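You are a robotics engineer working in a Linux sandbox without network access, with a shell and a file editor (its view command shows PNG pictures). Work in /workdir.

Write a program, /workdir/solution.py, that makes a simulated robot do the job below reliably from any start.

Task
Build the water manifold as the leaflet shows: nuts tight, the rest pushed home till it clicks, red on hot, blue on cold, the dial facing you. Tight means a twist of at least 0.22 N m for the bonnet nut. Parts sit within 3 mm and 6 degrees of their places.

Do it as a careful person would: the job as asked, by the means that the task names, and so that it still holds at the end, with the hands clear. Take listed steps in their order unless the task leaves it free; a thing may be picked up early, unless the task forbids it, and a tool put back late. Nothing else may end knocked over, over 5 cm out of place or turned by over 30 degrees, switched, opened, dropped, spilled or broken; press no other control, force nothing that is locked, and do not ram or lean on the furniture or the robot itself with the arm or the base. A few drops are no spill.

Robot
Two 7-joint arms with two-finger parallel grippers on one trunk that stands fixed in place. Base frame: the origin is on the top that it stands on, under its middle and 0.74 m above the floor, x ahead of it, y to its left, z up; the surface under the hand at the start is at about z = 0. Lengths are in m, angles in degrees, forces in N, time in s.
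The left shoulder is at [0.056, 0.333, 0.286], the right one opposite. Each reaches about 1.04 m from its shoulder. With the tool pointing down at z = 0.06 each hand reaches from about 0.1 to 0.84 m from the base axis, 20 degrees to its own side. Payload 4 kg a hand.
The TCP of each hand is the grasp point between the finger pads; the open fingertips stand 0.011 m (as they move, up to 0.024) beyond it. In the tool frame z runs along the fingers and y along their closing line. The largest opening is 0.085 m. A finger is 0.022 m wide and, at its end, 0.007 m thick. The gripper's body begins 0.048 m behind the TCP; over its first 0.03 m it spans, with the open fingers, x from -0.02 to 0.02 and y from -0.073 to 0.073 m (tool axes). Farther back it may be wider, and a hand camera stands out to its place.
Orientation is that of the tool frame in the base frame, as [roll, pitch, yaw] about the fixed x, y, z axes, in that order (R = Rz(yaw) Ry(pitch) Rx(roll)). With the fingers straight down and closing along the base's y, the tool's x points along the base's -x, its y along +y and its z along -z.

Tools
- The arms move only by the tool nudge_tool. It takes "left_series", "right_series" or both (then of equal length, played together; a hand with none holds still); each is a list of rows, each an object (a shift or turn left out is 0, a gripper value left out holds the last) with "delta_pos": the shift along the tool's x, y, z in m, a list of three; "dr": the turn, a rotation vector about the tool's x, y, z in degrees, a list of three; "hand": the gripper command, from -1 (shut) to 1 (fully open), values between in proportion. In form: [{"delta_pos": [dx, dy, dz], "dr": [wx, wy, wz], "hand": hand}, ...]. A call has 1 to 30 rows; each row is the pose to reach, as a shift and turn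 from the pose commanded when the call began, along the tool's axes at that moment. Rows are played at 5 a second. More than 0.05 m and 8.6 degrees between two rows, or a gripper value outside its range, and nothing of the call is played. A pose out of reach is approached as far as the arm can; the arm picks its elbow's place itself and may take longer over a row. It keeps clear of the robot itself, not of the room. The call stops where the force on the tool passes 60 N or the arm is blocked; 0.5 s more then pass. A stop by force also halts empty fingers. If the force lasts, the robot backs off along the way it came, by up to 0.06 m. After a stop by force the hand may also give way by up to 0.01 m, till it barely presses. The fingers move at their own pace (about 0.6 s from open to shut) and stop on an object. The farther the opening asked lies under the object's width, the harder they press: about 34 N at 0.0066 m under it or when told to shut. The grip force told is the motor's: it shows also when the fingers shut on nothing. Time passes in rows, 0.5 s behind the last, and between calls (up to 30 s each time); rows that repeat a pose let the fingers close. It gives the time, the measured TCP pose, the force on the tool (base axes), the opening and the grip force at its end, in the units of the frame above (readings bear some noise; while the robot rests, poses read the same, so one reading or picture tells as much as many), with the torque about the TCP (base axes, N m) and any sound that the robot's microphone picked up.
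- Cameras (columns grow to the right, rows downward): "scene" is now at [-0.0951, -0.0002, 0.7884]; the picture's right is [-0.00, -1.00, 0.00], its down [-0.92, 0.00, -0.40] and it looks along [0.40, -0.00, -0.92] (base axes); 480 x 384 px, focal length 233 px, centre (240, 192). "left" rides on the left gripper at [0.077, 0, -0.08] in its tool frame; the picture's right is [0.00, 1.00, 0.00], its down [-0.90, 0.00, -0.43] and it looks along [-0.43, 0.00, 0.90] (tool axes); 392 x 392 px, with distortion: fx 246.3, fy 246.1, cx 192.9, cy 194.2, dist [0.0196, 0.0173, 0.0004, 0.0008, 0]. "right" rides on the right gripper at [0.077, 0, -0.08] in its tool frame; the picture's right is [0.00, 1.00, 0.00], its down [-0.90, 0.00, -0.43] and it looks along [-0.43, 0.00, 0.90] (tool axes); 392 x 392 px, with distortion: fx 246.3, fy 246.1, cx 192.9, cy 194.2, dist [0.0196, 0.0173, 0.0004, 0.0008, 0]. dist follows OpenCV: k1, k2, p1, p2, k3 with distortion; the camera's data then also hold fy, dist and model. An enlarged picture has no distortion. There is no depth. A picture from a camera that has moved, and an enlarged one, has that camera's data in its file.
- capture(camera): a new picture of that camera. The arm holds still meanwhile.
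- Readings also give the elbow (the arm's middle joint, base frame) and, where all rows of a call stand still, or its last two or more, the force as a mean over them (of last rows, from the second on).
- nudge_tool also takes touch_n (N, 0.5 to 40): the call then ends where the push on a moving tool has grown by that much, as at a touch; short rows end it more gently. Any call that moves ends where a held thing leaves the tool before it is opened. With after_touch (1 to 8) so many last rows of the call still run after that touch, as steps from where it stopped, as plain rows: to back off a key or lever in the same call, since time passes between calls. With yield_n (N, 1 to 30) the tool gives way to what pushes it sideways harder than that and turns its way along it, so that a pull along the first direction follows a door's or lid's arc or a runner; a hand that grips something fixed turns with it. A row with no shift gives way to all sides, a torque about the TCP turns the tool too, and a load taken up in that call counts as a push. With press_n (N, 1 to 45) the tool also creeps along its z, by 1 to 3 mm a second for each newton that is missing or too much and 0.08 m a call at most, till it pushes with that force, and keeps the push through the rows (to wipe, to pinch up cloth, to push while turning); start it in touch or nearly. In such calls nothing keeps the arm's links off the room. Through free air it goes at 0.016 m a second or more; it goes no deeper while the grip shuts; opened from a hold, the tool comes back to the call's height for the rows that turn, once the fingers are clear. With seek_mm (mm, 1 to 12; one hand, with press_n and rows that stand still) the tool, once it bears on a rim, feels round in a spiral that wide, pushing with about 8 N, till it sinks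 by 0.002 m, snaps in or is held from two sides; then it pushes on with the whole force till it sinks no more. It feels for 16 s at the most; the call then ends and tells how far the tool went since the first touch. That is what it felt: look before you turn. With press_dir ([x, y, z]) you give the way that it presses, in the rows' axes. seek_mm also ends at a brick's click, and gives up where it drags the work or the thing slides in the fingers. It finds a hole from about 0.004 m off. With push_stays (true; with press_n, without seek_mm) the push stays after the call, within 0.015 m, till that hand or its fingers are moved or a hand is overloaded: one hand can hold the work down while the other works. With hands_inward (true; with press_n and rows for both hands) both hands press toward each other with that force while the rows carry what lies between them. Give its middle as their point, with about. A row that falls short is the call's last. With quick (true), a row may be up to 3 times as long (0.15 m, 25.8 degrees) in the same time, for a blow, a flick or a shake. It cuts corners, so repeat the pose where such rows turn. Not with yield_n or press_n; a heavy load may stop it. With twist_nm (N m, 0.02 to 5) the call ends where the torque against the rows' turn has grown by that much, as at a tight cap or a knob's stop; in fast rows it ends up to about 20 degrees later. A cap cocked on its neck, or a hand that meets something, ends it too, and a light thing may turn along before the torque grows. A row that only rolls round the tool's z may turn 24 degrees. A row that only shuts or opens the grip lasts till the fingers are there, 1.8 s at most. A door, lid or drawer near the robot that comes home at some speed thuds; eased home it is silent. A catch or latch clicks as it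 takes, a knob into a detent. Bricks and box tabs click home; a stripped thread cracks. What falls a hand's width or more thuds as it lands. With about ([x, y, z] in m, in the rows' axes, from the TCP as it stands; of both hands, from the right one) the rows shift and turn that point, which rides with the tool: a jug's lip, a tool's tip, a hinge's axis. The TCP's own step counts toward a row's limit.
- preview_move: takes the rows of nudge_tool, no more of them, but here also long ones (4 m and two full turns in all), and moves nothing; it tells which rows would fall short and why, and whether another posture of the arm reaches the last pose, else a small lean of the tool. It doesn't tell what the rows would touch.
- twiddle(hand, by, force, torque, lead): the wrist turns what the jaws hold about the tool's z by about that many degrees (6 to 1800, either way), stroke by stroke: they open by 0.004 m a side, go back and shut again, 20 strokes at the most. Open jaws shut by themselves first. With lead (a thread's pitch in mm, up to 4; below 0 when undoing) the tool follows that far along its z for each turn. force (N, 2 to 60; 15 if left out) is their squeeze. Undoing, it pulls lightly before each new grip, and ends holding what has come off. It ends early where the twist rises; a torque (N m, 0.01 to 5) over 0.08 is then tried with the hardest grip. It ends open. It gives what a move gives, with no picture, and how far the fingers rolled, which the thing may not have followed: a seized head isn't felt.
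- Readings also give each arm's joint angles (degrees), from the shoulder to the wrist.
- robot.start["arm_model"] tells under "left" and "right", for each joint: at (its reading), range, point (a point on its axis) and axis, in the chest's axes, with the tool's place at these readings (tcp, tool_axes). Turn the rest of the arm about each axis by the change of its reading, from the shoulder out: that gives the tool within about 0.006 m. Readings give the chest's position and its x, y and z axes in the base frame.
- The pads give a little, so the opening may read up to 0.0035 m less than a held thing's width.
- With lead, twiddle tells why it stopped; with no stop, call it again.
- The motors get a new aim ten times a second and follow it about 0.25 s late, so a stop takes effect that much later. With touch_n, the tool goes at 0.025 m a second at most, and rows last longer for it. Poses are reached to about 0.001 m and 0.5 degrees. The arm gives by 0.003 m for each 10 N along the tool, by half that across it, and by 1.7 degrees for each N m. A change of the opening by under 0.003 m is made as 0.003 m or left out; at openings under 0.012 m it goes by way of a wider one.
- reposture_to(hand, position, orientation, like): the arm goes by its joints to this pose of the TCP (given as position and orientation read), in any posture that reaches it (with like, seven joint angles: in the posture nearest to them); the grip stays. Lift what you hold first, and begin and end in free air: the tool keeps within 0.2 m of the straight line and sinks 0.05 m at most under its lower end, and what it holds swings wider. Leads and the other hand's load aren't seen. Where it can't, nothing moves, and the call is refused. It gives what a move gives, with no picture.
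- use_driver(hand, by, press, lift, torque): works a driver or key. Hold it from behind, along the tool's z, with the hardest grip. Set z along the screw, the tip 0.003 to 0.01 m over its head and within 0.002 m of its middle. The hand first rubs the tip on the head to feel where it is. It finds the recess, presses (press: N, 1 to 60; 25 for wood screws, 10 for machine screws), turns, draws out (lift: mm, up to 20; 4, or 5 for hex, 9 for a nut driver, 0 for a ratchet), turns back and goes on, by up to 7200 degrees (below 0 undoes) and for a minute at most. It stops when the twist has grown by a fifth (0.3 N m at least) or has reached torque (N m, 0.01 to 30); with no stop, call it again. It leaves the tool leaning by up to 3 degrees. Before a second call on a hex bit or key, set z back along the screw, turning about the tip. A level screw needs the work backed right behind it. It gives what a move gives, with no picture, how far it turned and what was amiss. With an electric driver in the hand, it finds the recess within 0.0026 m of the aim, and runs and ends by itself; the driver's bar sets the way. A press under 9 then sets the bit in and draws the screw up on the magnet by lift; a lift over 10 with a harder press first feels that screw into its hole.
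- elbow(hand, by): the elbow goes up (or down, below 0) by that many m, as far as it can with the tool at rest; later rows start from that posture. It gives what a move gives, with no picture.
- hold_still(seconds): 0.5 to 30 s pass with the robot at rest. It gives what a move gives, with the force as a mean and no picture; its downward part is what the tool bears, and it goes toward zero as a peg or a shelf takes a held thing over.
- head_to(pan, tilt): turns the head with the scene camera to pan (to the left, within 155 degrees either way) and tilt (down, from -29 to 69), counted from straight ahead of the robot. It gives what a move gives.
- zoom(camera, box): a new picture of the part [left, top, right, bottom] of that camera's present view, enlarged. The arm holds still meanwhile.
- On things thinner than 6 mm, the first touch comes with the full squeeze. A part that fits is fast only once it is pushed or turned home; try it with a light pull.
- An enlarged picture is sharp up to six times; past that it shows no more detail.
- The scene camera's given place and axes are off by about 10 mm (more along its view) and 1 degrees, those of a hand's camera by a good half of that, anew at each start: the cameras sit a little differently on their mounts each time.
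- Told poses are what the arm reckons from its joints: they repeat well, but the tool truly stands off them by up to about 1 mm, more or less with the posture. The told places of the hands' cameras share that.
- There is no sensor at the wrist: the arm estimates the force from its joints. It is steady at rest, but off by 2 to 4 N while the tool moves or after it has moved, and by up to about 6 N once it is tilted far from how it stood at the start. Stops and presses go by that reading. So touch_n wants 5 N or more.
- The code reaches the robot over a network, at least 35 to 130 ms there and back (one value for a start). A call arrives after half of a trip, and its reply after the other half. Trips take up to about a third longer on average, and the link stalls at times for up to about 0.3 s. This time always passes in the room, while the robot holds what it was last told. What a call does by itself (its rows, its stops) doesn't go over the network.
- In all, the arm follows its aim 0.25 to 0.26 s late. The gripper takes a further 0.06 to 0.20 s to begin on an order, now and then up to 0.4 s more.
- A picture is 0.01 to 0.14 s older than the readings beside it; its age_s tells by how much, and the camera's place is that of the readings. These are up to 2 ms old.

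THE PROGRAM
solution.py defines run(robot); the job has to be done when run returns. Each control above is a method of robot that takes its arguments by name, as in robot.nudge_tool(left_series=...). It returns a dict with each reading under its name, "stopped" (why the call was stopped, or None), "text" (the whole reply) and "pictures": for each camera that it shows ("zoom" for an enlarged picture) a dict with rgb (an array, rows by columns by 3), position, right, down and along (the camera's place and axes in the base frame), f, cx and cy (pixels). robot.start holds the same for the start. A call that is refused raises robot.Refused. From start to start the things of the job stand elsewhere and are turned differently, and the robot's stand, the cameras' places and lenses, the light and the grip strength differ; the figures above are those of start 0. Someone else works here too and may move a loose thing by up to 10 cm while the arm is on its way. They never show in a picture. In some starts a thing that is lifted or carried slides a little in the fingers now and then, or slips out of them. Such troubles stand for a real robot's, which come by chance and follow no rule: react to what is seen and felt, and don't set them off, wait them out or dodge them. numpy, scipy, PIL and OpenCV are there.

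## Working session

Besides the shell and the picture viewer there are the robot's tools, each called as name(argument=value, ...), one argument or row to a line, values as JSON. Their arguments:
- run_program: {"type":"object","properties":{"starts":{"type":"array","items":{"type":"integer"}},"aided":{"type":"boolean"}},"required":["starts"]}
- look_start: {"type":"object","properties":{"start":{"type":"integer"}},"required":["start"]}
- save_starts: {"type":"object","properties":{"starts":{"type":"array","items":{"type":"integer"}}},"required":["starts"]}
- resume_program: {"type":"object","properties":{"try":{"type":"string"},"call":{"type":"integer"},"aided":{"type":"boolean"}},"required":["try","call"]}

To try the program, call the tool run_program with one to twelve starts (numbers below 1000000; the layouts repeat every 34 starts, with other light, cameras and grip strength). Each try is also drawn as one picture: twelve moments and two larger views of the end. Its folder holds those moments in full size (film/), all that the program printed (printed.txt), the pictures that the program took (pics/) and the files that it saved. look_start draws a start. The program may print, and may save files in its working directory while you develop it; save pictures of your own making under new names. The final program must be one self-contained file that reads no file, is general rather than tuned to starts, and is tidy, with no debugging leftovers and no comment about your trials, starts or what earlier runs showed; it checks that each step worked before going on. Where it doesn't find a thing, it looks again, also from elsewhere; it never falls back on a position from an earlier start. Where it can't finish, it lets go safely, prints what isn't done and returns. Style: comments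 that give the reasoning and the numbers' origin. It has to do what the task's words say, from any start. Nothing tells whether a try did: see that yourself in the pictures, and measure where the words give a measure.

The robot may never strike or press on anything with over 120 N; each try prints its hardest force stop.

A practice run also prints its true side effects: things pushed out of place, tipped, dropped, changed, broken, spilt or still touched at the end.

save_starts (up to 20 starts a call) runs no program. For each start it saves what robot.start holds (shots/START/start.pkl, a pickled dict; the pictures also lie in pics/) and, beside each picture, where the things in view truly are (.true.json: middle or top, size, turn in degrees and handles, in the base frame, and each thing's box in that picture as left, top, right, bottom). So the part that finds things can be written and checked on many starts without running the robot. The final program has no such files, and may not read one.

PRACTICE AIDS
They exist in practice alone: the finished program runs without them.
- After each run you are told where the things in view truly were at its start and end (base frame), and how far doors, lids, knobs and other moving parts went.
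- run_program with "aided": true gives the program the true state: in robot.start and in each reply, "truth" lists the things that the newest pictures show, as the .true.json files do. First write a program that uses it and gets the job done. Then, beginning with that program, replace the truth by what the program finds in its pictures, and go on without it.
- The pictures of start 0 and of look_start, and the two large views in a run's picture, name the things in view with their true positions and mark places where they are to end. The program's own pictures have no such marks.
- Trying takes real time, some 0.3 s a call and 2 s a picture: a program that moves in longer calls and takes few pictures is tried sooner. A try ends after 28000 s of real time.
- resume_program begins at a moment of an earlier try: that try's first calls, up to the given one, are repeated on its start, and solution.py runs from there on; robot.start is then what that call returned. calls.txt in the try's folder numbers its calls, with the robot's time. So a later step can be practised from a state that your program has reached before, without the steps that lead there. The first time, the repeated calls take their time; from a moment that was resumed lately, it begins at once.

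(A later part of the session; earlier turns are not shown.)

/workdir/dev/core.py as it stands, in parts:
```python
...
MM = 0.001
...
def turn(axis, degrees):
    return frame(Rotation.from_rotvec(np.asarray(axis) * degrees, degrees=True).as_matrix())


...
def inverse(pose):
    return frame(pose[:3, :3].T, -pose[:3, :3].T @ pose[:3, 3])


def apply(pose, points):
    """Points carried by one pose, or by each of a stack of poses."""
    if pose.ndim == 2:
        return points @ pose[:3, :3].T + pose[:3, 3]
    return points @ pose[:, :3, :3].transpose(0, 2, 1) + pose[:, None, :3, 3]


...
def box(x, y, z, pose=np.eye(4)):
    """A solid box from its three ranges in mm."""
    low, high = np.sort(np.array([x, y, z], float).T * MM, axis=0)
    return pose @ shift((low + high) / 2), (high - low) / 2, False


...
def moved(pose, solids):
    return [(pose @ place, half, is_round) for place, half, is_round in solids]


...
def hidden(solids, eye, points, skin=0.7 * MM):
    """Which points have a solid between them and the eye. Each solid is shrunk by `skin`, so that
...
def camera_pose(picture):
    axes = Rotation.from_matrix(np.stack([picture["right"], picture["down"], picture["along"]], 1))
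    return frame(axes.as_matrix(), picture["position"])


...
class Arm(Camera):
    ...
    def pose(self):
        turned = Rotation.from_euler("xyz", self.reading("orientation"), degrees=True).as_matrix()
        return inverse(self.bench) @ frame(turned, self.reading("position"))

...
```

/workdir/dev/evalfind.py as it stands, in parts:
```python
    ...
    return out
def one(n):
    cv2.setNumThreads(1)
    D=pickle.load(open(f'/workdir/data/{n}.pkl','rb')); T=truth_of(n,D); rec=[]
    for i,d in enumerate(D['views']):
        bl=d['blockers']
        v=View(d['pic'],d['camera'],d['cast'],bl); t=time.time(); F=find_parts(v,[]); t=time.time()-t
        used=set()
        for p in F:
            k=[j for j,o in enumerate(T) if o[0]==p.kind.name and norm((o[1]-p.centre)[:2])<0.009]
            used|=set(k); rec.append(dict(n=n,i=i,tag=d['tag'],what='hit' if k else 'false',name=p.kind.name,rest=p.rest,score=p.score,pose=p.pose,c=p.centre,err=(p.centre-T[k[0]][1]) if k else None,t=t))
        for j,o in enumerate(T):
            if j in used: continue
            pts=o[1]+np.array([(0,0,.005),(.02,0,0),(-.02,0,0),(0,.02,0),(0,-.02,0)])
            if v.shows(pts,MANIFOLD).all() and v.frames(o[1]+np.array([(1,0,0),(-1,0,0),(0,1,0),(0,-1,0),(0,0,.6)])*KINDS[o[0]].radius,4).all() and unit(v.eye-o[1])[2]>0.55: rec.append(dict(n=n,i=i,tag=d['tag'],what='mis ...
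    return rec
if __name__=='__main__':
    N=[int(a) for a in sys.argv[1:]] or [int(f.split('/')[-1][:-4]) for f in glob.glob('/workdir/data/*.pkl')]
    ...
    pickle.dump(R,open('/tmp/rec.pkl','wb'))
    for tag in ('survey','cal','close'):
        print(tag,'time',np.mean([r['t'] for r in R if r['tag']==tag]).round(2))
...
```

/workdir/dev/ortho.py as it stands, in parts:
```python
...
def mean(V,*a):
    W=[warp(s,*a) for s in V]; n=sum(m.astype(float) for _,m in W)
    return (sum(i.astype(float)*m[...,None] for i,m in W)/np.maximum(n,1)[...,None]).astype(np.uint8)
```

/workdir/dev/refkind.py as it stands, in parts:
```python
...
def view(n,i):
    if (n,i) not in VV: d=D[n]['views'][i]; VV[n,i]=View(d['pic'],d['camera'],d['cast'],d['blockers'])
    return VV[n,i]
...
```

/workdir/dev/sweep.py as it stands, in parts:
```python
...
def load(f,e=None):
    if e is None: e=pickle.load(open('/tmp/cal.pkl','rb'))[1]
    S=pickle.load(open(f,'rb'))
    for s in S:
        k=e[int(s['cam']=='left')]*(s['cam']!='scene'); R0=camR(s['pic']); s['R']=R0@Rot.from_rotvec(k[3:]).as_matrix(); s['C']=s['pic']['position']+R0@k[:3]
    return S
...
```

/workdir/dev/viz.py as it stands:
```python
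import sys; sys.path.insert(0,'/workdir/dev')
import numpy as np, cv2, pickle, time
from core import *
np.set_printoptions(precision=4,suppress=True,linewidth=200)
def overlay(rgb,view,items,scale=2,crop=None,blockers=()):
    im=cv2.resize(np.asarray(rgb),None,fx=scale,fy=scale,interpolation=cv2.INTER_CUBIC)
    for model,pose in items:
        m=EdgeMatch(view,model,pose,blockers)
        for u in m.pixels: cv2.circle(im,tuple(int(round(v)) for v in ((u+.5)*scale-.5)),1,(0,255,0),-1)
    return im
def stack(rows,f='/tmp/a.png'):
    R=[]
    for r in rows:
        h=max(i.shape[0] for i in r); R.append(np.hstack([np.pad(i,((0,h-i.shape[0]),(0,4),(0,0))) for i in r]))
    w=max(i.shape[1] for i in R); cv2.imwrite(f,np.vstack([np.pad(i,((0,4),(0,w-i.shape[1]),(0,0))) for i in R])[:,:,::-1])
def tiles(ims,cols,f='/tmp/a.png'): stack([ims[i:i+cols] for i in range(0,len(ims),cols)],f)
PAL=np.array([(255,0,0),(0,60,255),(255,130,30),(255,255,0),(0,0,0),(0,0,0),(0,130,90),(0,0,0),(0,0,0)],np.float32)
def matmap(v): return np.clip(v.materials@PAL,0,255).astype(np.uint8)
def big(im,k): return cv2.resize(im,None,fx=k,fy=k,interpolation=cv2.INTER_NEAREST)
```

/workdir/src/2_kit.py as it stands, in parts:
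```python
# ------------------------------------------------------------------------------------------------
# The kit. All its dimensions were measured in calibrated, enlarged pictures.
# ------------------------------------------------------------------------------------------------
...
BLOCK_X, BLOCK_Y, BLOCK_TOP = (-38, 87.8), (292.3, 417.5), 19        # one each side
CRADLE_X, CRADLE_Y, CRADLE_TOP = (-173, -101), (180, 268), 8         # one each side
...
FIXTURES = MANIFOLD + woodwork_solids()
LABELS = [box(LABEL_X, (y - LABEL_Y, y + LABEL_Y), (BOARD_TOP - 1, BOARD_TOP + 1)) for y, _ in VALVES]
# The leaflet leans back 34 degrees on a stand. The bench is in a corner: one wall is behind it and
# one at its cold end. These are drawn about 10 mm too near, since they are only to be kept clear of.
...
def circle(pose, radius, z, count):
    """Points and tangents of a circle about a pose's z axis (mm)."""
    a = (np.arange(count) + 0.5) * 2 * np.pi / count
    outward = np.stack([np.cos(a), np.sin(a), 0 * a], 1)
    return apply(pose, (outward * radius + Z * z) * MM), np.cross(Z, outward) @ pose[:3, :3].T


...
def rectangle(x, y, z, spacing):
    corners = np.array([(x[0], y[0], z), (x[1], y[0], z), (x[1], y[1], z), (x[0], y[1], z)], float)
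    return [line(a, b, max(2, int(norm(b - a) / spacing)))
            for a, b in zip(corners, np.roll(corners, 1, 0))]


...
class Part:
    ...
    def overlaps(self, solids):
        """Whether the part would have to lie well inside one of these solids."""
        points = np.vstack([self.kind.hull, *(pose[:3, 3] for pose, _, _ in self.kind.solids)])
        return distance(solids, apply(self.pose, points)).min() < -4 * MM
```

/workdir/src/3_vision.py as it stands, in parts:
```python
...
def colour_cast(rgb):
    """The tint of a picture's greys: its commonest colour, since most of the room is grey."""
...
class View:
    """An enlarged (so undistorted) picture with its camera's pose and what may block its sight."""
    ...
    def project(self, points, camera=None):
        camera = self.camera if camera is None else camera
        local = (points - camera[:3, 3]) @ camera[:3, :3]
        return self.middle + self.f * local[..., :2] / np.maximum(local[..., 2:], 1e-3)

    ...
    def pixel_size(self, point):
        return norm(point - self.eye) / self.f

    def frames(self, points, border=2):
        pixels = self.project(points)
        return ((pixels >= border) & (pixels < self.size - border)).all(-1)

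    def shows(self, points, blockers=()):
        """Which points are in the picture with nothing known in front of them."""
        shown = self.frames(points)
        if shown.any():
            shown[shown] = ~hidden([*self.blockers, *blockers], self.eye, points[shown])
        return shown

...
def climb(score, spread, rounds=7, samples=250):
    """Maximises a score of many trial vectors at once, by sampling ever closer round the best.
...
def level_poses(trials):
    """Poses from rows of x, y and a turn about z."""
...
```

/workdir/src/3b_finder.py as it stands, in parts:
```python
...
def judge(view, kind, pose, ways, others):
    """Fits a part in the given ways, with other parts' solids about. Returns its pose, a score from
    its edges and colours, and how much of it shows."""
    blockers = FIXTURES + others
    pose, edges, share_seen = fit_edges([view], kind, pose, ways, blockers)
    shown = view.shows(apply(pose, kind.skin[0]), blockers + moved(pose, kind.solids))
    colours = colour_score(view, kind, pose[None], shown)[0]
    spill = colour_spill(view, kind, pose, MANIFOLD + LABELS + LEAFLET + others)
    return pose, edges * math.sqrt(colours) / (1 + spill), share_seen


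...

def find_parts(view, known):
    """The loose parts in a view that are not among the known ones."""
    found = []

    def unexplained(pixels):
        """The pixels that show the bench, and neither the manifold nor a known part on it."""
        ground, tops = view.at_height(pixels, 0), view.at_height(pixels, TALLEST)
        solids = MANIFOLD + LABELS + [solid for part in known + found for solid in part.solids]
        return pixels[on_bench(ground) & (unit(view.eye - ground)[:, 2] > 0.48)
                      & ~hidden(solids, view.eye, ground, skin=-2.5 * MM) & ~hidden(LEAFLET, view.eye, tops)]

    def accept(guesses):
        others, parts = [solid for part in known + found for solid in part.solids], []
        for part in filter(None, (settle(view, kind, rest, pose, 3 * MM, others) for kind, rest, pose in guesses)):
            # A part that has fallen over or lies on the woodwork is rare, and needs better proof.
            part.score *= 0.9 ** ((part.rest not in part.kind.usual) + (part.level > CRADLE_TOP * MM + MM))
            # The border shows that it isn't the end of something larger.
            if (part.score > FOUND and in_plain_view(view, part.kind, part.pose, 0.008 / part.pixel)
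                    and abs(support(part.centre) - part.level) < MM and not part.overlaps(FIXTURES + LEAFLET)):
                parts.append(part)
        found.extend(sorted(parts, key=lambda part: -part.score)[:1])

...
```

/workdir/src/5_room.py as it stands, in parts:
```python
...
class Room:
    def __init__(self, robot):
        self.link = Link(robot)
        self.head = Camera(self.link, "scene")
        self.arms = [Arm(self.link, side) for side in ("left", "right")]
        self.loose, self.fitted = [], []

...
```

View /tmp/a.png

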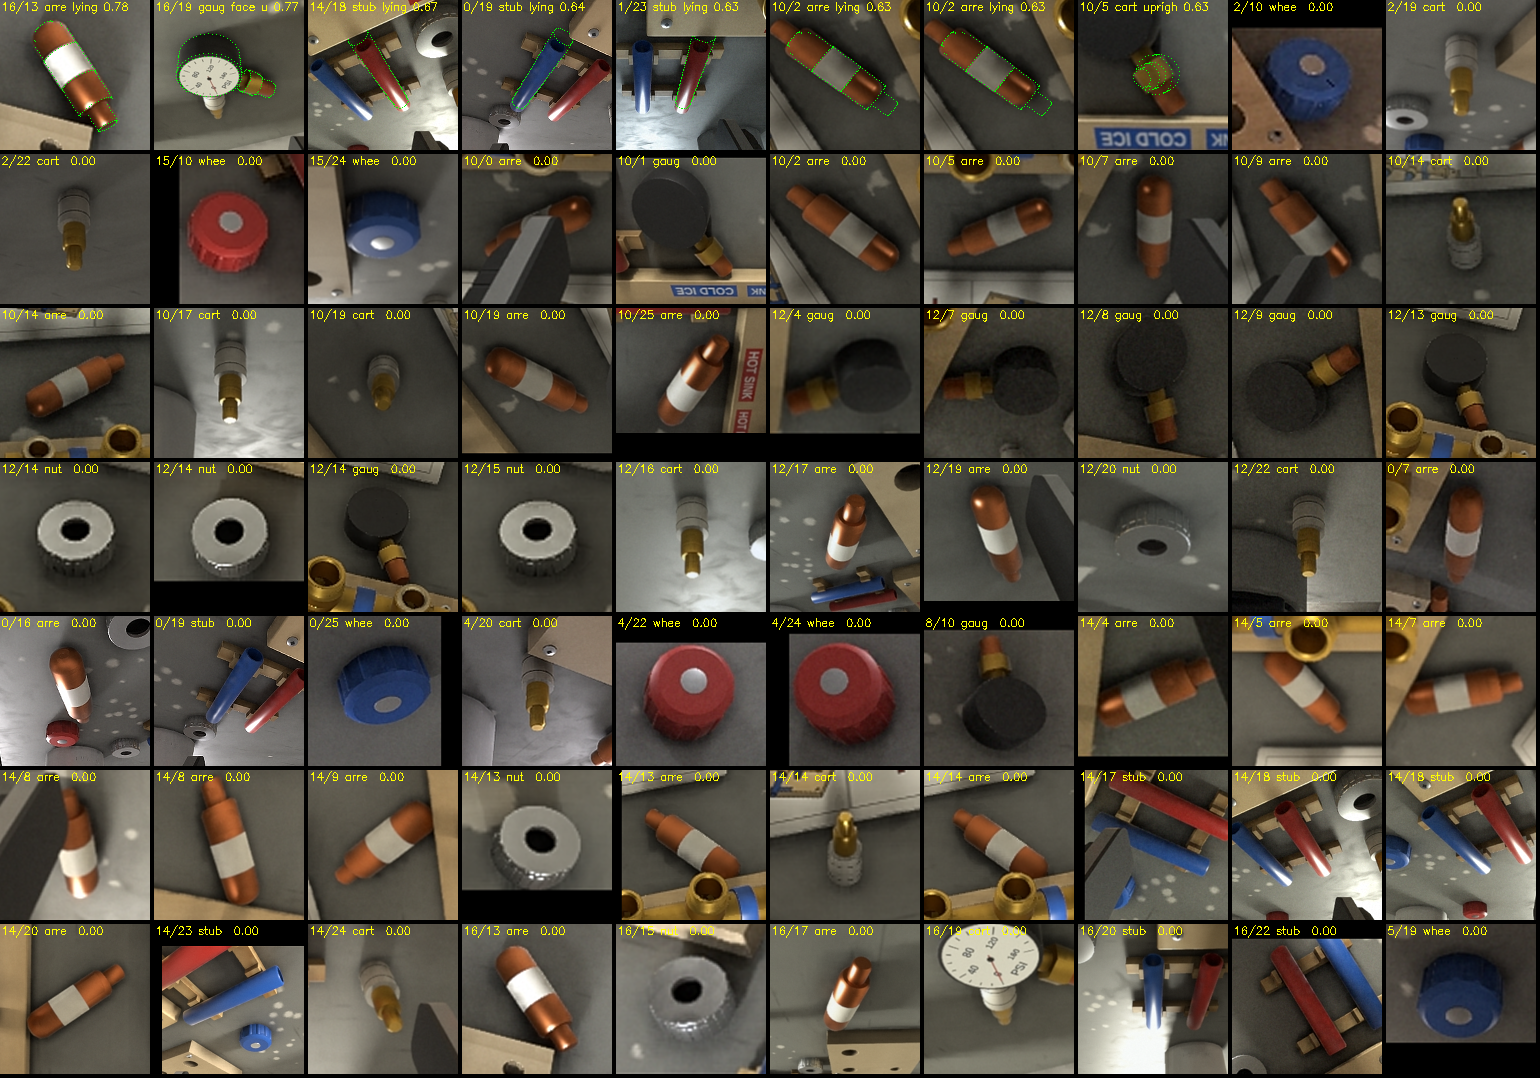

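```bash
cd /workdir && cat > /tmp/leaf.py <<'E'
import sys; sys.path.insert(0,"/workdir/dev")
from viz import *
ims=[]
for n,i in [(10,14),(12,14),(14,14),(0,14),(10,9),(14,9),(4,14),(8,14)]:
    d=pickle.load(open(f'/workdir/data/{n}.pkl','rb'))['views'][i]; v=View(d['pic'],d['camera'],d['cast'],d['blockers'])
    ys=np.arange(260,-260,-0.7); xs=np.arange(260,80,-0.7)
    P=np.stack(np.meshgrid(xs,ys,[0],indexing='ij'),-1)[:,:,0]*MM
    im=cv2.remap(d['pic']['rgb'],np.float32(v.project(P)),None,cv2.INTER_CUBIC)
    for x in range(100,260,20):
        r=int((260-x)/0.7); im[r,::6]=(0,255,0); cv2.putText(im,str(x),(2,r),0,0.35,(255,255,0))
    for y in range(-250,251,50):
        c=int((260-y)/0.7); im[::6,c]=(0,255,0); cv2.putText(im,str(y),(c,250),0,0.35,(255,255,0))
    cv2.putText(im,f'{n}/{i}',(300,12),0,0.5,(255,0,255)); ims.append(im)
tiles(ims,2)
E
python /tmp/leaf.py
```

```text
(no output)
```

View /tmp/a.png

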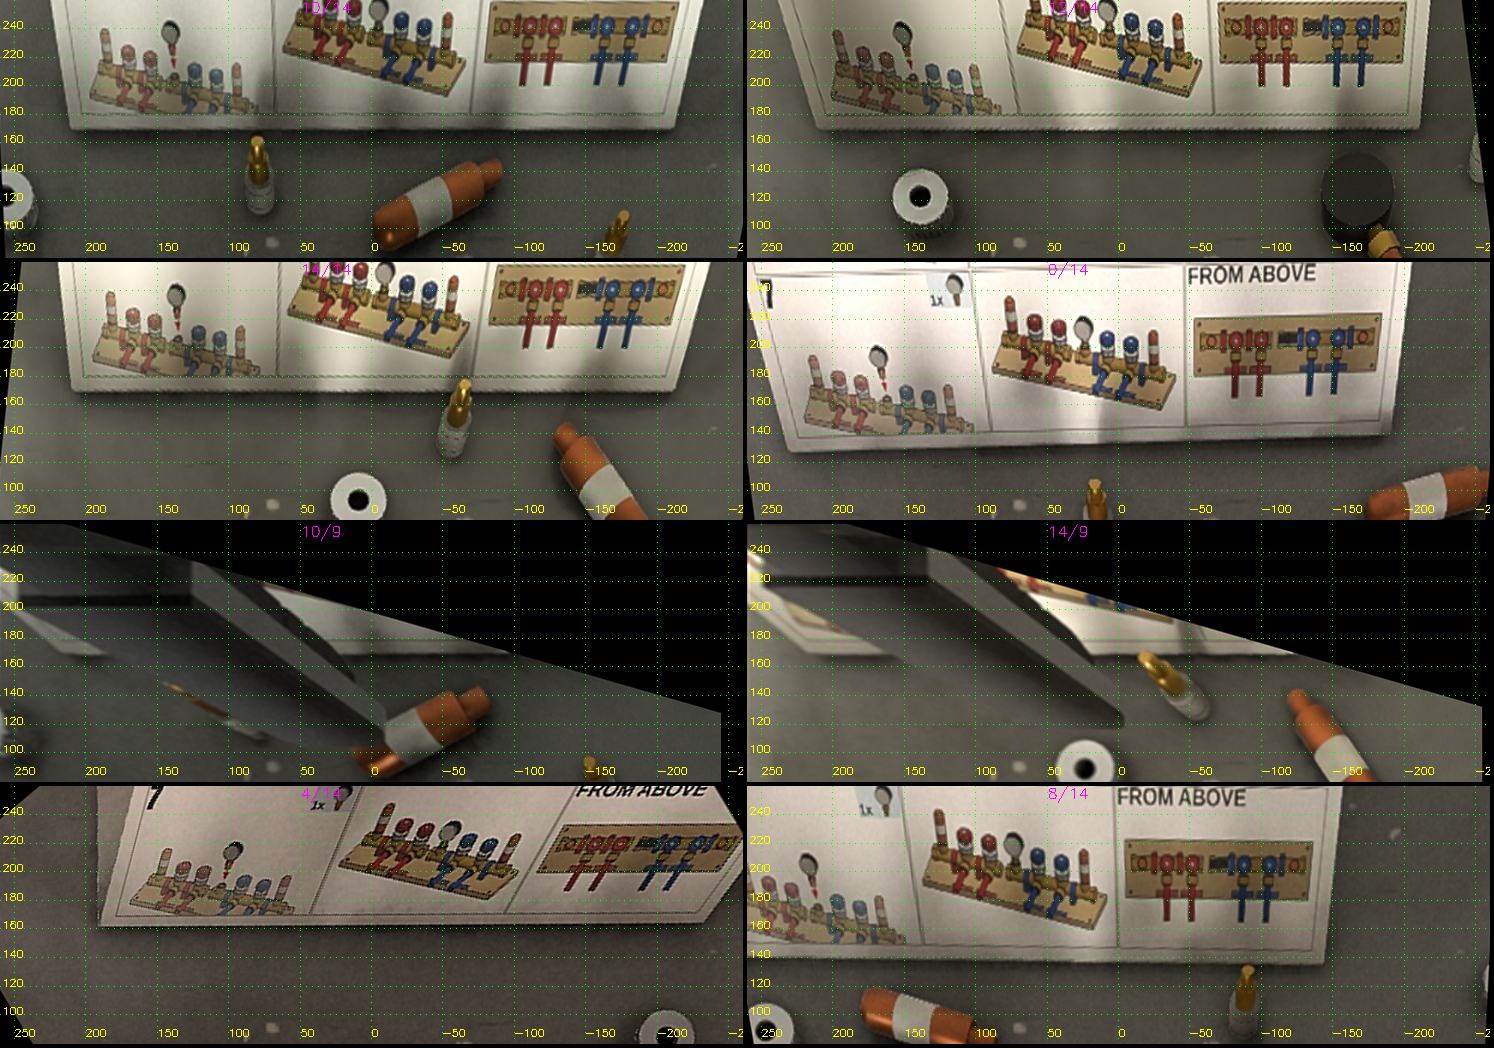

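```bash
cd /workdir && cat > /tmp/leaf2.py <<'E'
import sys; sys.path.insert(0,"/workdir/dev")
from viz import *
import json
ims=[]
for n in range(17):
    s=pickle.load(open(f'/workdir/shots/{n}/start.pkl','rb')); im=s['pictures']['scene']['rgb'][0:230,50:430].copy()
    cv2.putText(im,str(n),(2,12),0,0.5,(255,0,255)); ims.append(im)
tiles(ims,4)
j=json.load(open('/workdir/shots/8/pics/000_scene.true.json')); print(j.keys(),[t['name'] for t in j['things']])
E
python /tmp/leaf2.py
```

```text
dict_keys(['time_s', 'things']) ['valve cartridge', 'valve cartridge', 'valve cartridge', 'bonnet nut', 'red valve wheel', 'red pipe stub', 'bonnet nut', 'red valve wheel', 'red pipe stub', 'bonnet nut', 'blue valve wheel', 'blue pipe stub', 'bonnet nut', 'blue valve wheel', 'blue pipe stub', 'hammer arrester']
```

View /tmp/a.png

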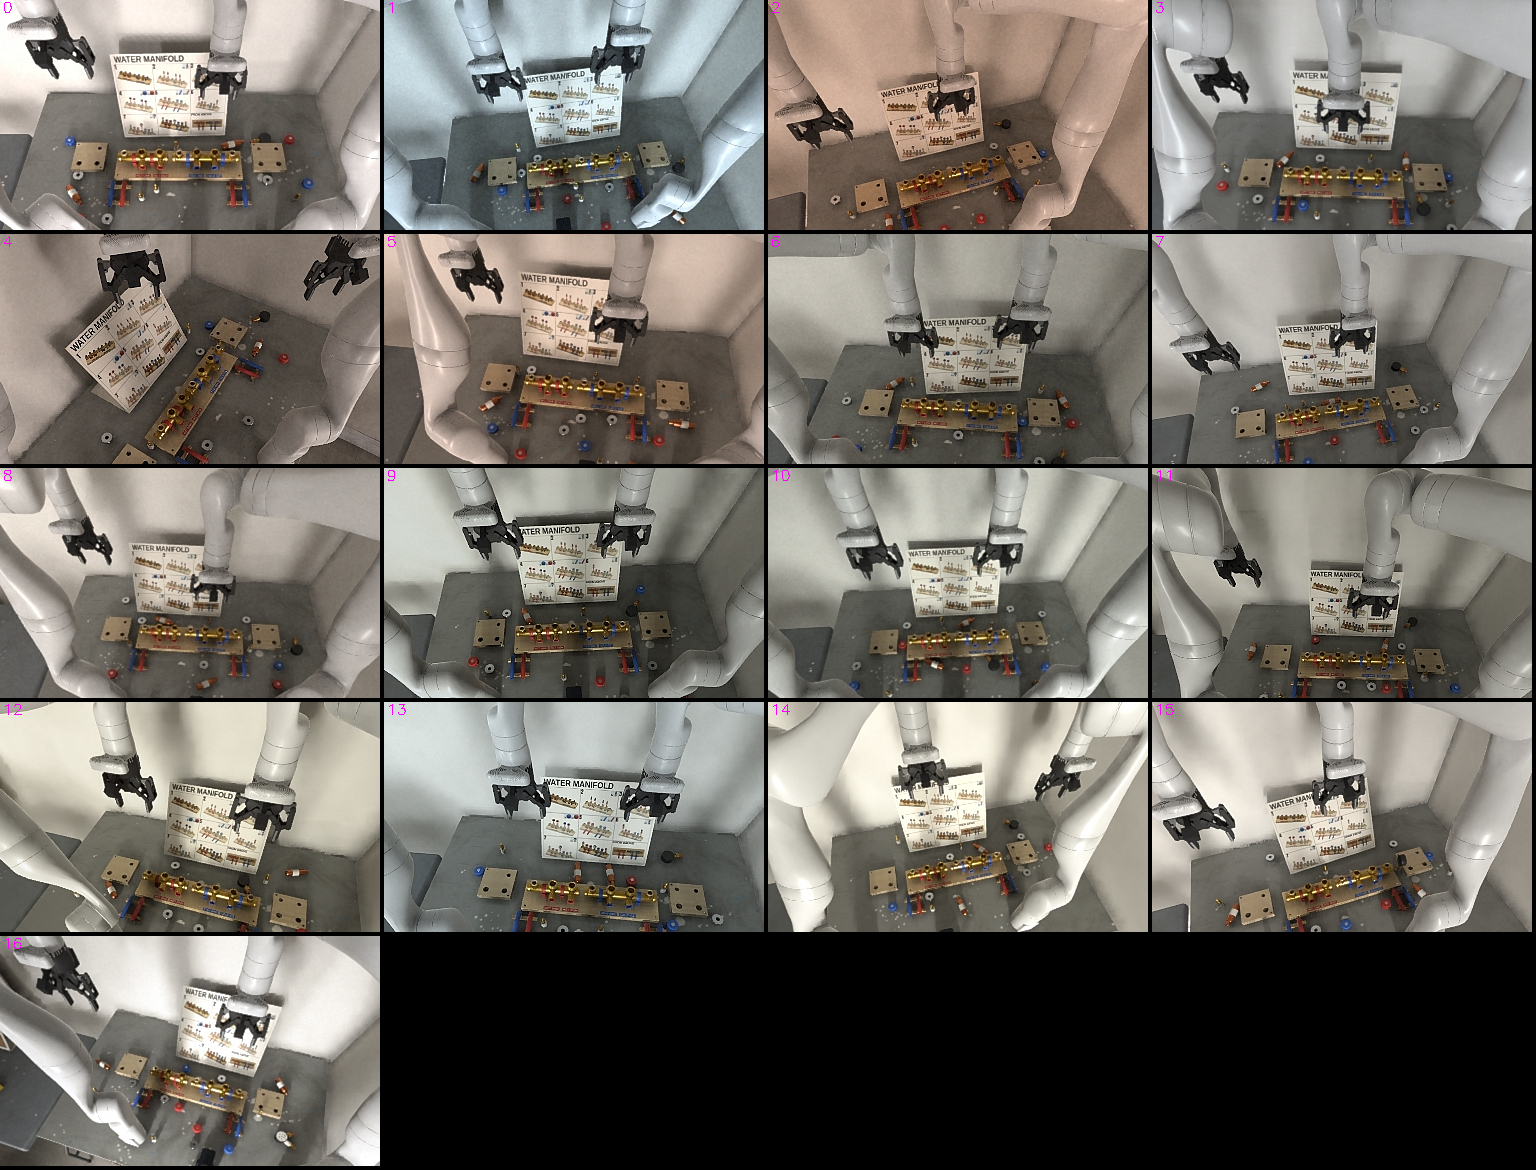

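```bash
cd /workdir && cat > /tmp/leaf3.py <<'E'
import sys; sys.path.insert(0,"/workdir/dev")
from viz import *
def fit(view,lean,length):
    sheet=turn(Y,lean)
    foot=np.array([(0,y,0) for y in np.linspace(-200,200,30)]); sides=np.array([(0,s*211,z) for s in (1,-1) for z in np.linspace(10,130,15)])
    rim=np.vstack([foot,sides])*MM; inward=np.vstack([np.tile(Z,(30,1)),-np.sign(sides*Y)])
    ins,out=apply(sheet,rim+inward*0.004),apply(sheet,rim-inward*0.004)
    def score(rows,blur):
        light=cv2.GaussianBlur(view.colours[...,0],(0,0),max(0.5,blur))
        a,b=(cv2.remap(light,np.float32(view.project(apply(level_poses(rows),p))),None,cv2.INTER_LINEAR,borderMode=cv2.BORDER_REPLICATE) for p in (ins,out))
        return np.clip(a-b,-0.5,0.5).mean(1)
    g=np.array(list(itertools.product(np.arange(0.08,0.26,0.005),np.arange(-0.2,0.2,0.005),np.arange(-12,13,1.5))))
    s=np.concatenate([score(c,0.7) for c in np.array_split(g,5)]); g=g[s.argmax()]
    b=g+climb(lambda t,l:score(g+t,1.0),np.array([0.004,0.004,1]))
    return b,score(b[None],1.0)[0]
ims=[]
for n in (0,1,2,4,5,8,10,12,14,15,16):
    D=pickle.load(open(f'/workdir/data/{n}.pkl','rb')); p=D['start']['pictures']['scene']
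    v=View(p,inverse(D['head'])@camera_pose(p),colour_cast(p['rgb']),[])
    b,s=fit(v,25,320); print(n,b,round(s,2))
    P=level_poses(b[None])[0]; K=3
    im=cv2.resize(p['rgb'],None,fx=K,fy=K,interpolation=cv2.INTER_CUBIC)
    for lean,L,col in ((25,330,(0,255,0)),(30,330,(255,0,0)),(20,330,(0,0,255))):
        for c in rectangle((0,L),(-211,211),0,12):
            q=apply(P@turn(Y,lean-90),c[0])
            for u in v.project(q): cv2.circle(im,tuple(int(round(x)) for x in ((u+.5)*K-.5)),1,col,-1)
    c=(v.project(apply(P,np.array([0.06,0,0.14])))*K).astype(int); im=np.pad(im,((300,300),(300,300),(0,0)))[c[1]+300-185:c[1]+300+185,c[0]+300-190:c[0]+300+190].copy()
    ims.append(im)
tiles(ims,4)
E
python /tmp/leaf3.py
```

```text
0 [0.1322 0.0195 1.8571] 0.44
1 [ 0.1492 -0.0152  3.3579] 0.41
2 [ 0.1685 -0.0003  0.4022] 0.36
4 [ 0.1627 -0.0167  0.5118] 0.38
5 [ 0.1572  0.0737 -2.1935] 0.35
8 [ 0.1358  0.0667 -0.5236] 0.31
10 [ 0.1677 -0.0004  0.2705] 0.39
12 [ 0.1684 -0.0006  0.1819] 0.34
14 [0.1682 0.     0.0174] 0.38
15 [ 0.1534 -0.0179  3.8615] 0.38
16 [ 0.1557 -0.0488 -0.5038] 0.35
```

View /tmp/a.png

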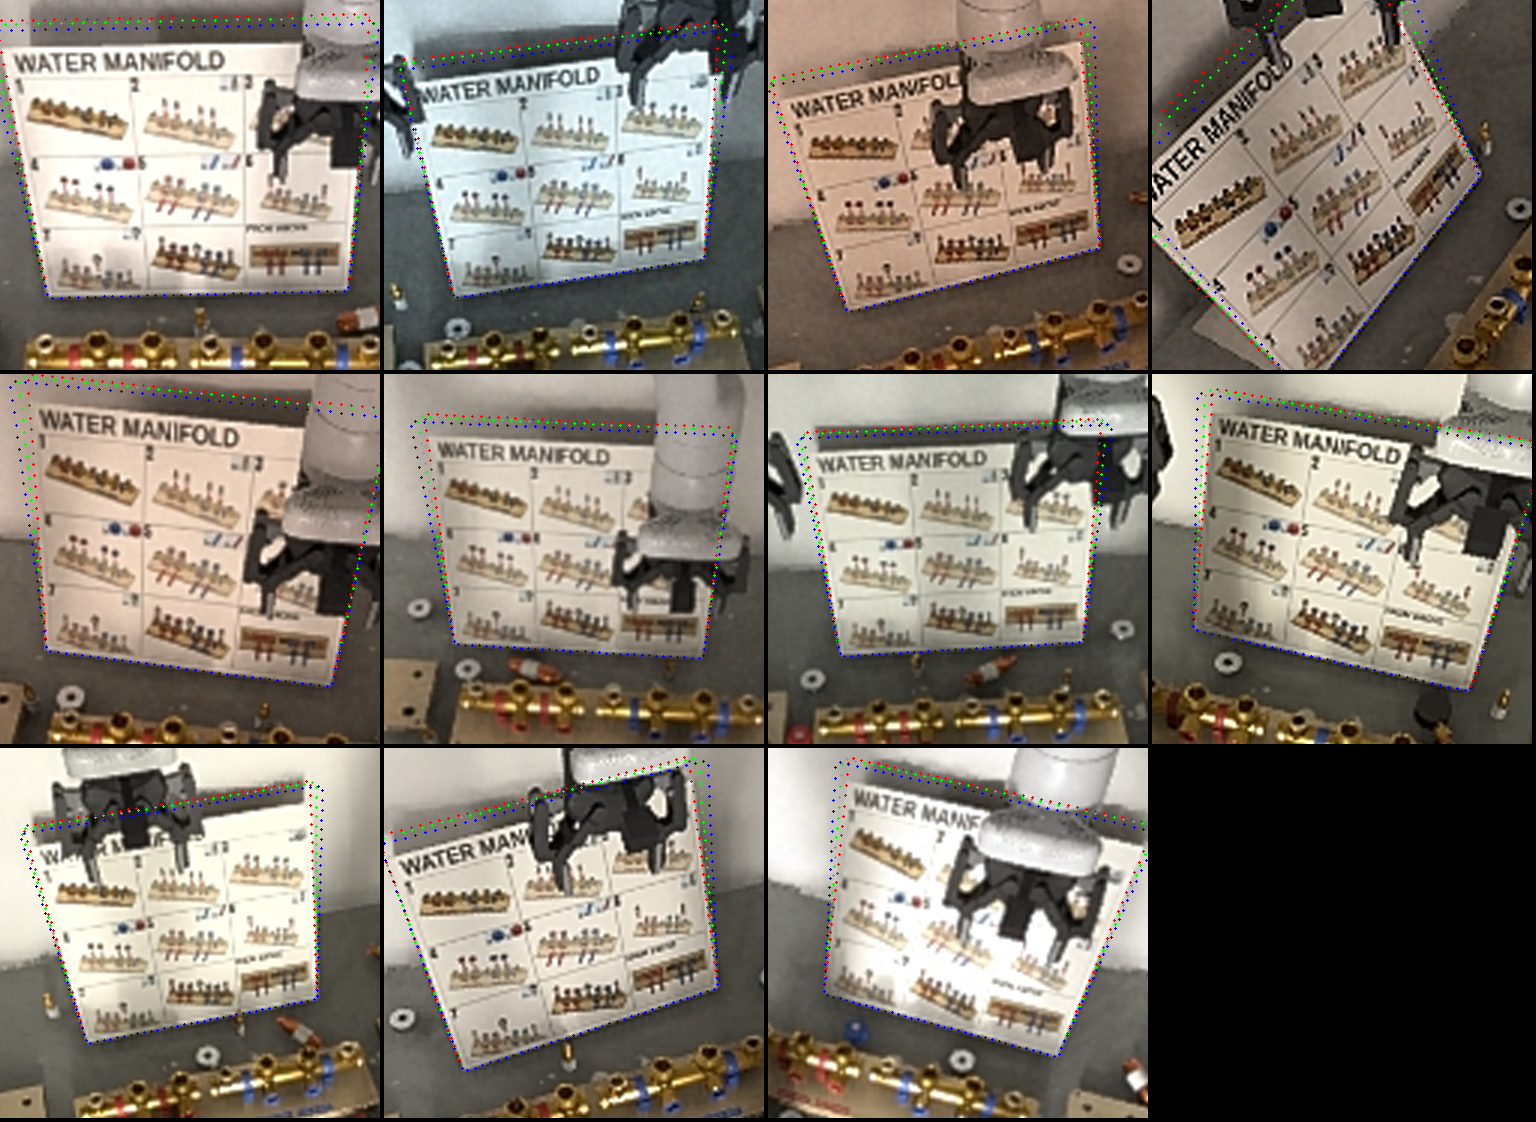

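```bash
cd /workdir && python - <<'E'
p='src/2_kit.py'; s=open(p).read()
old=s[s.index("# The leaflet leans back 34"):s.index("WALLS = ")]
s=s.replace(old,'''# The leaflet is an A3 card that leans back on a stand; its origin is the middle of its foot.
LEAFLET_LEAN, LEAFLET_HALF = turn(Y, 30), 211
LEAFLET = [box((-3, 40), (-214, 214), (-20, 310), LEAFLET_LEAN), box((60, 210), (-214, 214), (0, 100)),
           box((110, 210), (-214, 214), (0, 190))]
# The bench is in a corner: one wall is behind it and one at its cold end. They are drawn about
# 10 mm too near, since they are only to be kept clear of.
''')
open(p,'w').write(s)

p='src/3_vision.py'; s=open(p).read()
s=s.rstrip('\n')+'''


def match_leaflet(view):
    """How clearly the leaflet shows, and its pose. Its foot and lower sides are bright inside and
    darker outside, where the bench is."""
    rim = np.array([(0, y, 0) for y in range(-200, 201, 14)]
                   + [(0, side * LEAFLET_HALF, z) for side in (1, -1) for z in range(10, 131, 8)]) * MM
    inward = np.where(rim[:, 2:] > 0, -np.sign(rim * Y), Z) * 4 * MM
    light = np.ascontiguousarray(view.colours[..., 0])

    def score(trials):
        poses = level_poses(trials) @ LEAFLET_LEAN
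        inside, outside = (cv2.remap(light, np.float32(view.project(apply(poses, points))), None, cv2.INTER_LINEAR,
                                     borderMode=cv2.BORDER_REPLICATE) for points in (rim + inward, rim - inward))
        return np.clip(inside - outside, -0.5, 0.5).mean(1)

    guesses = np.array(list(itertools.product(np.arange(0.06, 0.28, 0.005), np.arange(-0.2, 0.2, 0.005),
                                              np.arange(-12, 13, 1.5))))
    best = guesses[np.concatenate([score(chunk) for chunk in np.array_split(guesses, 8)]).argmax()]
    best = (best + climb(lambda trials, _: score(best + trials), np.array([0.004, 0.004, 1])))[None]
    return score(best)[0], level_poses(best)[0]


'''
open(p,'w').write(s)

p='src/3b_finder.py'; s=open(p).read()
s=s.replace("MANIFOLD + LABELS + LEAFLET + others","MANIFOLD + LABELS + others")
s=s.replace("def find_parts(view, known):","def find_parts(view, known, leaflet):")
s=s.replace("~hidden(LEAFLET, view.eye, tops)]","~hidden(leaflet, view.eye, tops)]")
s=s.replace("others, parts = [solid for part in known + found for solid in part.solids], []","others, parts = leaflet + [solid for part in known + found for solid in part.solids], []")
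s=s.replace("not part.overlaps(FIXTURES + LEAFLET)","not part.overlaps(FIXTURES + leaflet)")
s=s.replace("with other parts' solids about","with other things' solids about")
open(p,'w').write(s)

p='src/5_room.py'; s=open(p).read()
s=s.replace("self.loose, self.fitted = [], []","self.loose, self.fitted, self.leaflet = [], [], []")
s=s.replace("LEAFLET","self.leaflet")
open(p,'w').write(s)

p='dev/evalfind.py'; s=open(p).read()
s=s.replace("rec=[]\n","rec=[]\n    p=D['start']['pictures']['scene']; LF=moved(match_leaflet(View(p,inverse(D['head'])@camera_pose(p),colour_cast(p['rgb']),[]))[1],LEAFLET)\n")
s=s.replace("find_parts(v,[])","find_parts(v,[],LF)")
s=s.replace("        bl=d['blockers']\n","        bl=d['blockers']\n        if d['tag'] not in TAGS: continue\n").replace("def one(n):","TAGS=('survey','close')\ndef one(n):").replace("for tag in ('survey','cal','close'):","for tag in TAGS:")
open(p,'w').write(s)
E
dev/build.sh; cat > /tmp/blk.py <<'E'
import sys; sys.path.insert(0,"/workdir/dev")
from viz import *
ims=[]
for n in (0,1,2,4,5,8,10,12,14,15,16):
    D=pickle.load(open(f'/workdir/data/{n}.pkl','rb')); S=[d for d in D['views'] if d['tag']=='survey']
    ys=np.arange(600,-600,-2.4); xs=np.arange(360,-440,-2.4); P=np.stack(np.meshgrid(xs,ys,[12],indexing='ij'),-1)[:,:,0]*MM
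    im=np.zeros((*P.shape[:2],3),np.uint8)
    for d in S:
        v=View(d['pic'],d['camera'],d['cast'],[]); m=v.frames(P); im[m]=cv2.remap(d['pic']['rgb'],np.float32(v.project(P)),None,cv2.INTER_AREA)[m]
    for s in (1,-1):
        for X_,Y_ in ((BLOCK_X,BLOCK_Y),(CRADLE_X,CRADLE_Y)):
            cv2.rectangle(im,(int((600-s*Y_[0])/2.4),int((360-X_[0])/2.4)),(int((600-s*Y_[1])/2.4),int((360-X_[1])/2.4)),(0,255,0),1)
    cv2.putText(im,str(n),(2,12),0,0.5,(255,0,255)); ims.append(im)
tiles(ims,3)
E
python /tmp/blk.py; (python dev/evalfind.py > /tmp/eval.txt 2>&1 &)
```

```text
(no output)
```

View /tmp/a.png

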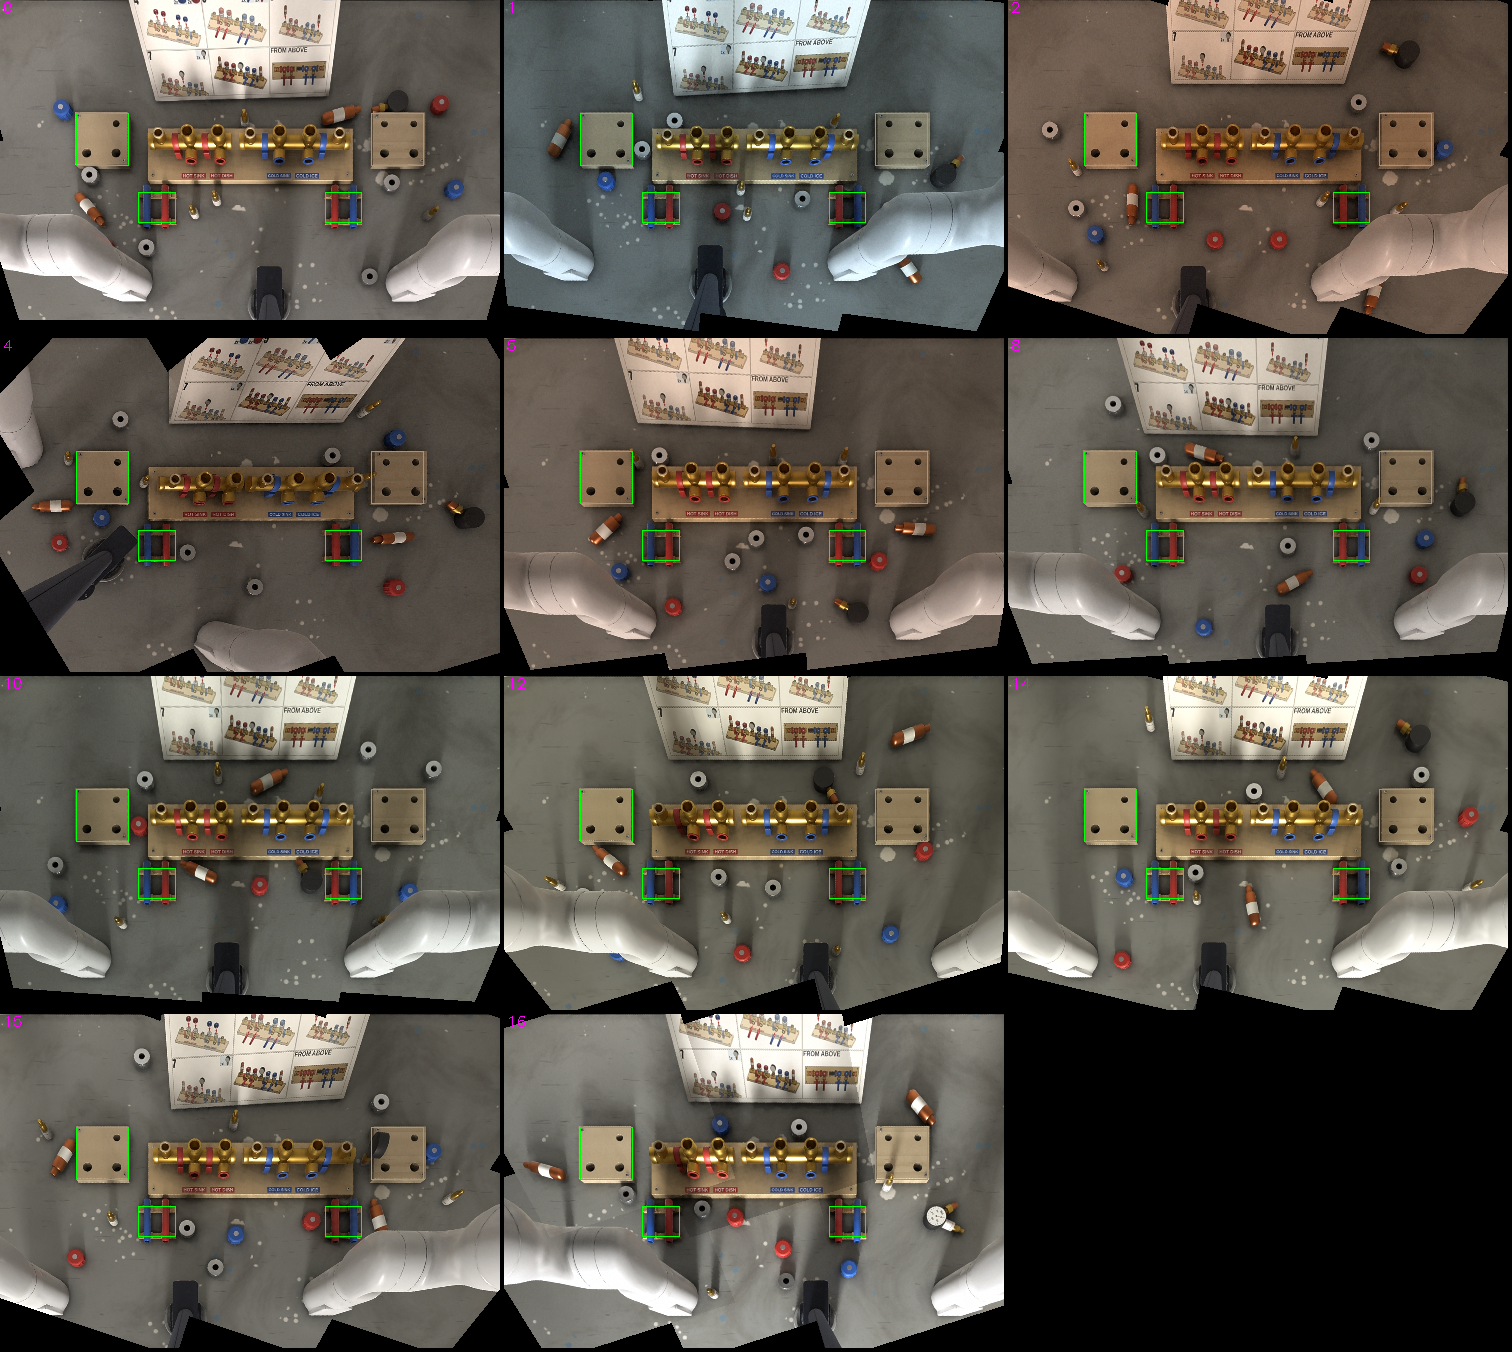

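```bash
cd /workdir && cat > /tmp/at.py <<'E'
import sys; sys.path.insert(0,"/workdir/dev")
from viz import *
def crops(n,c,w=0.08,S=250):
    D=pickle.load(open(f'/workdir/data/{n}.pkl','rb')); out=[]
    for i,d in enumerate(D['views']):
        v=View(d['pic'],d['camera'],d['cast'],d['blockers']); c=np.array(c)
        if v.shows(c[None])[0]:
            u=v.project(c); k=S/2/(w/v.pixel_size(c)); A=np.array([[k,0,S/2-k*u[0]],[0,k,S/2-k*u[1]]]); im=cv2.warpAffine(d['pic']['rgb'],A,(S,S),flags=cv2.INTER_CUBIC)
            im=np.clip(im*1.4,0,255).astype(np.uint8); cv2.putText(im,f"{n}/{i}",(1,12),0,0.45,(255,255,0)); out.append(im)
    return out
if __name__=='__main__':
    tiles(crops(15,(0.02,-0.29,0.02))+crops(16,(-0.12,-0.44,0.02))+crops(12,(0.1,-0.17,0.01))[:3],6)
E
python /tmp/at.py; python - <<'E'
import pickle
for n in (15,16):
    for t in pickle.load(open(f'/workdir/data/{n}.pkl','rb'))['truth']:
        if 'gauge' in t['name'] or t.get('tilt',0) not in (0,90): print(n,t)
E
```

```text
15 {'name': 'hammer arrester', 'centre': [0.391, 0.296, 0.013], 'size': [0.026, 0.026, 0.096], 'yaw': -118.0, 'tilt': 91, 'foot_top_z': [-0.005, 0.03]}
16 {'name': 'hammer arrester', 'centre': [0.361, 0.648, 0.013], 'size': [0.026, 0.026, 0.096], 'yaw': 166.0, 'tilt': 91, 'foot_top_z': [-0.005, 0.03]}
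```

View /tmp/a.png

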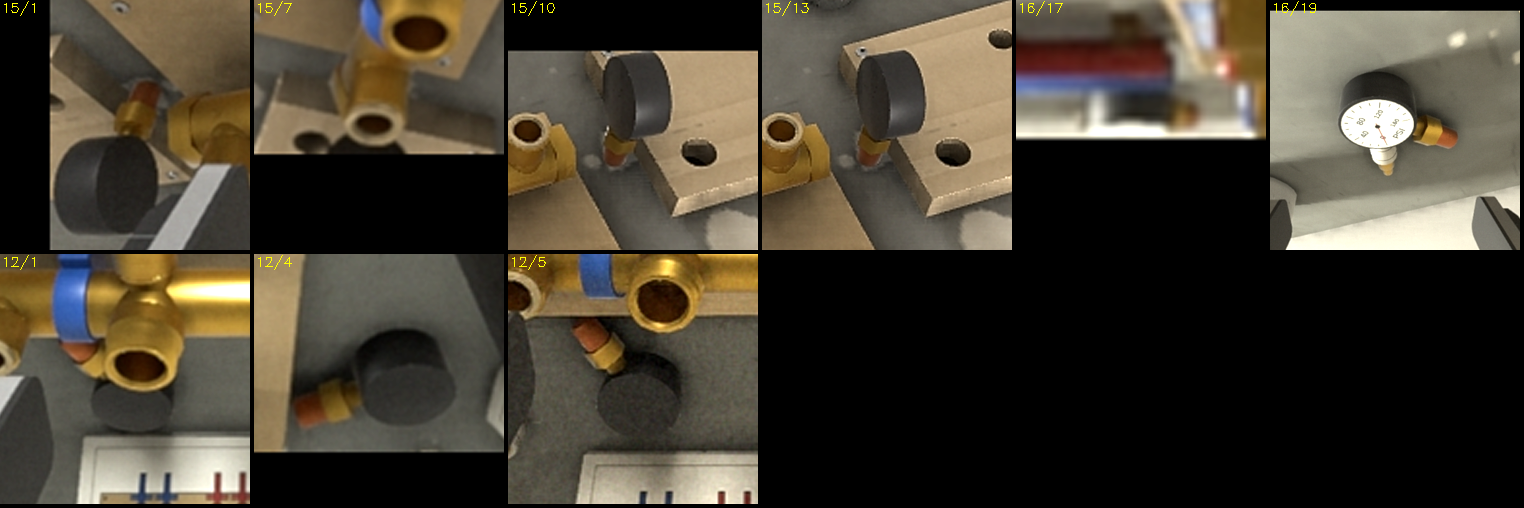

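```bash
cd /workdir && cat /tmp/eval.txt; grep -h -i "rolled" runs/*/printed.txt | cut -c1-420 | head -6; python - <<'E'
import pickle
s=pickle.load(open('/workdir/shots/0/start.pkl','rb')); print(s['arm_model']['left']['range'], s['arm_model']['right']['range']); print([k for k in s])
E
grep -n "twiddle" runs/*/calls.txt | head; ls runs/009_start0
```

```text
tw t 141.8 p [0.375, -0.0227, 0.1018] [179.5, -0.3, -0.3] F [1.6, -1.3, -0.5] T [0.2, 0.26, 0.09] gap 0.0553 0.1 | fingers rolled: 720.0 / strokes: 5
tw t 181.8 p [0.3744, -0.0227, 0.1001] [179.5, -0.5, -17.2] F [-0.5, -1.1, -1.1] T [0.09, -0.12, 0.11] gap 0.0553 0.0 | fingers rolled: 363.0 / strokes: 5 / stopped: the twist at the wrist rose to the torque asked for
tw t 193.6 p [0.374, -0.0226, 0.0999] [179.7, -0.5, -18.8] F [1.7, -1.5, 0.6] T [0.16, 0.37, 0.13] gap 0.0553 0.0 | fingers rolled: 1.0 / strokes: 2 / stopped: the twist at the wrist rose to the torque asked for
tw t 205.4 p [0.3739, -0.0225, 0.0997] [179.8, -0.4, -21.6] F [2.1, -0.7, -1.1] T [-0.04, 0.3, 0.09] gap 0.0553 0.0 | fingers rolled: 1.0 / strokes: 2 / stopped: the twist at the wrist rose to the torque asked for
[[-175.0, 175.0], [-126.0, 126.0], [-175.0, 175.0], [2.0, 145.0], [-175.0, 175.0], [-117.0, 117.0], [-175.0, 175.0]] [[-175.0, 175.0], [-126.0, 126.0], [-175.0, 175.0], [2.0, 145.0], [-175.0, 175.0], [-117.0, 117.0], [-175.0, 175.0]]
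['stopped', 'text', 'clock', 'left_position', 'left_orientation', 'left_force', 'left_wrist_torque', 'left_finger_gap', 'left_gripper_force', 'left_joint angles', 'left_elbow', 'right_position', 'right_orientation', 'right_force', 'right_wrist_torque', 'right_finger_gap', 'right_gripper_force', 'right_joint angles', 'right_elbow', 'chest position', 'chest axes', 'head pan, tilt', 'pictures', 'arm_model']
runs/009_start0/calls.txt:53:53 141.8 s twiddle
runs/009_start0/calls.txt:55:55 181.8 s twiddle
runs/009_start0/calls.txt:57:57 193.6 s twiddle
runs/009_start0/calls.txt:59:59 205.4 s twiddle
runs/010_start0/calls.txt:53:53 141.8 s twiddle
runs/010_start0/calls.txt:55:55 181.8 s twiddle
runs/010_start0/calls.txt:57:57 193.6 s twiddle
runs/010_start0/calls.txt:59:59 205.4 s twiddle
runs/011_start0/calls.txt:53:53 141.8 s twiddle
runs/011_start0/calls.txt:55:55 181.8 s twiddle
calls.txt
film
film.png
pics
printed.txt
shots.pkl
solution.py
```

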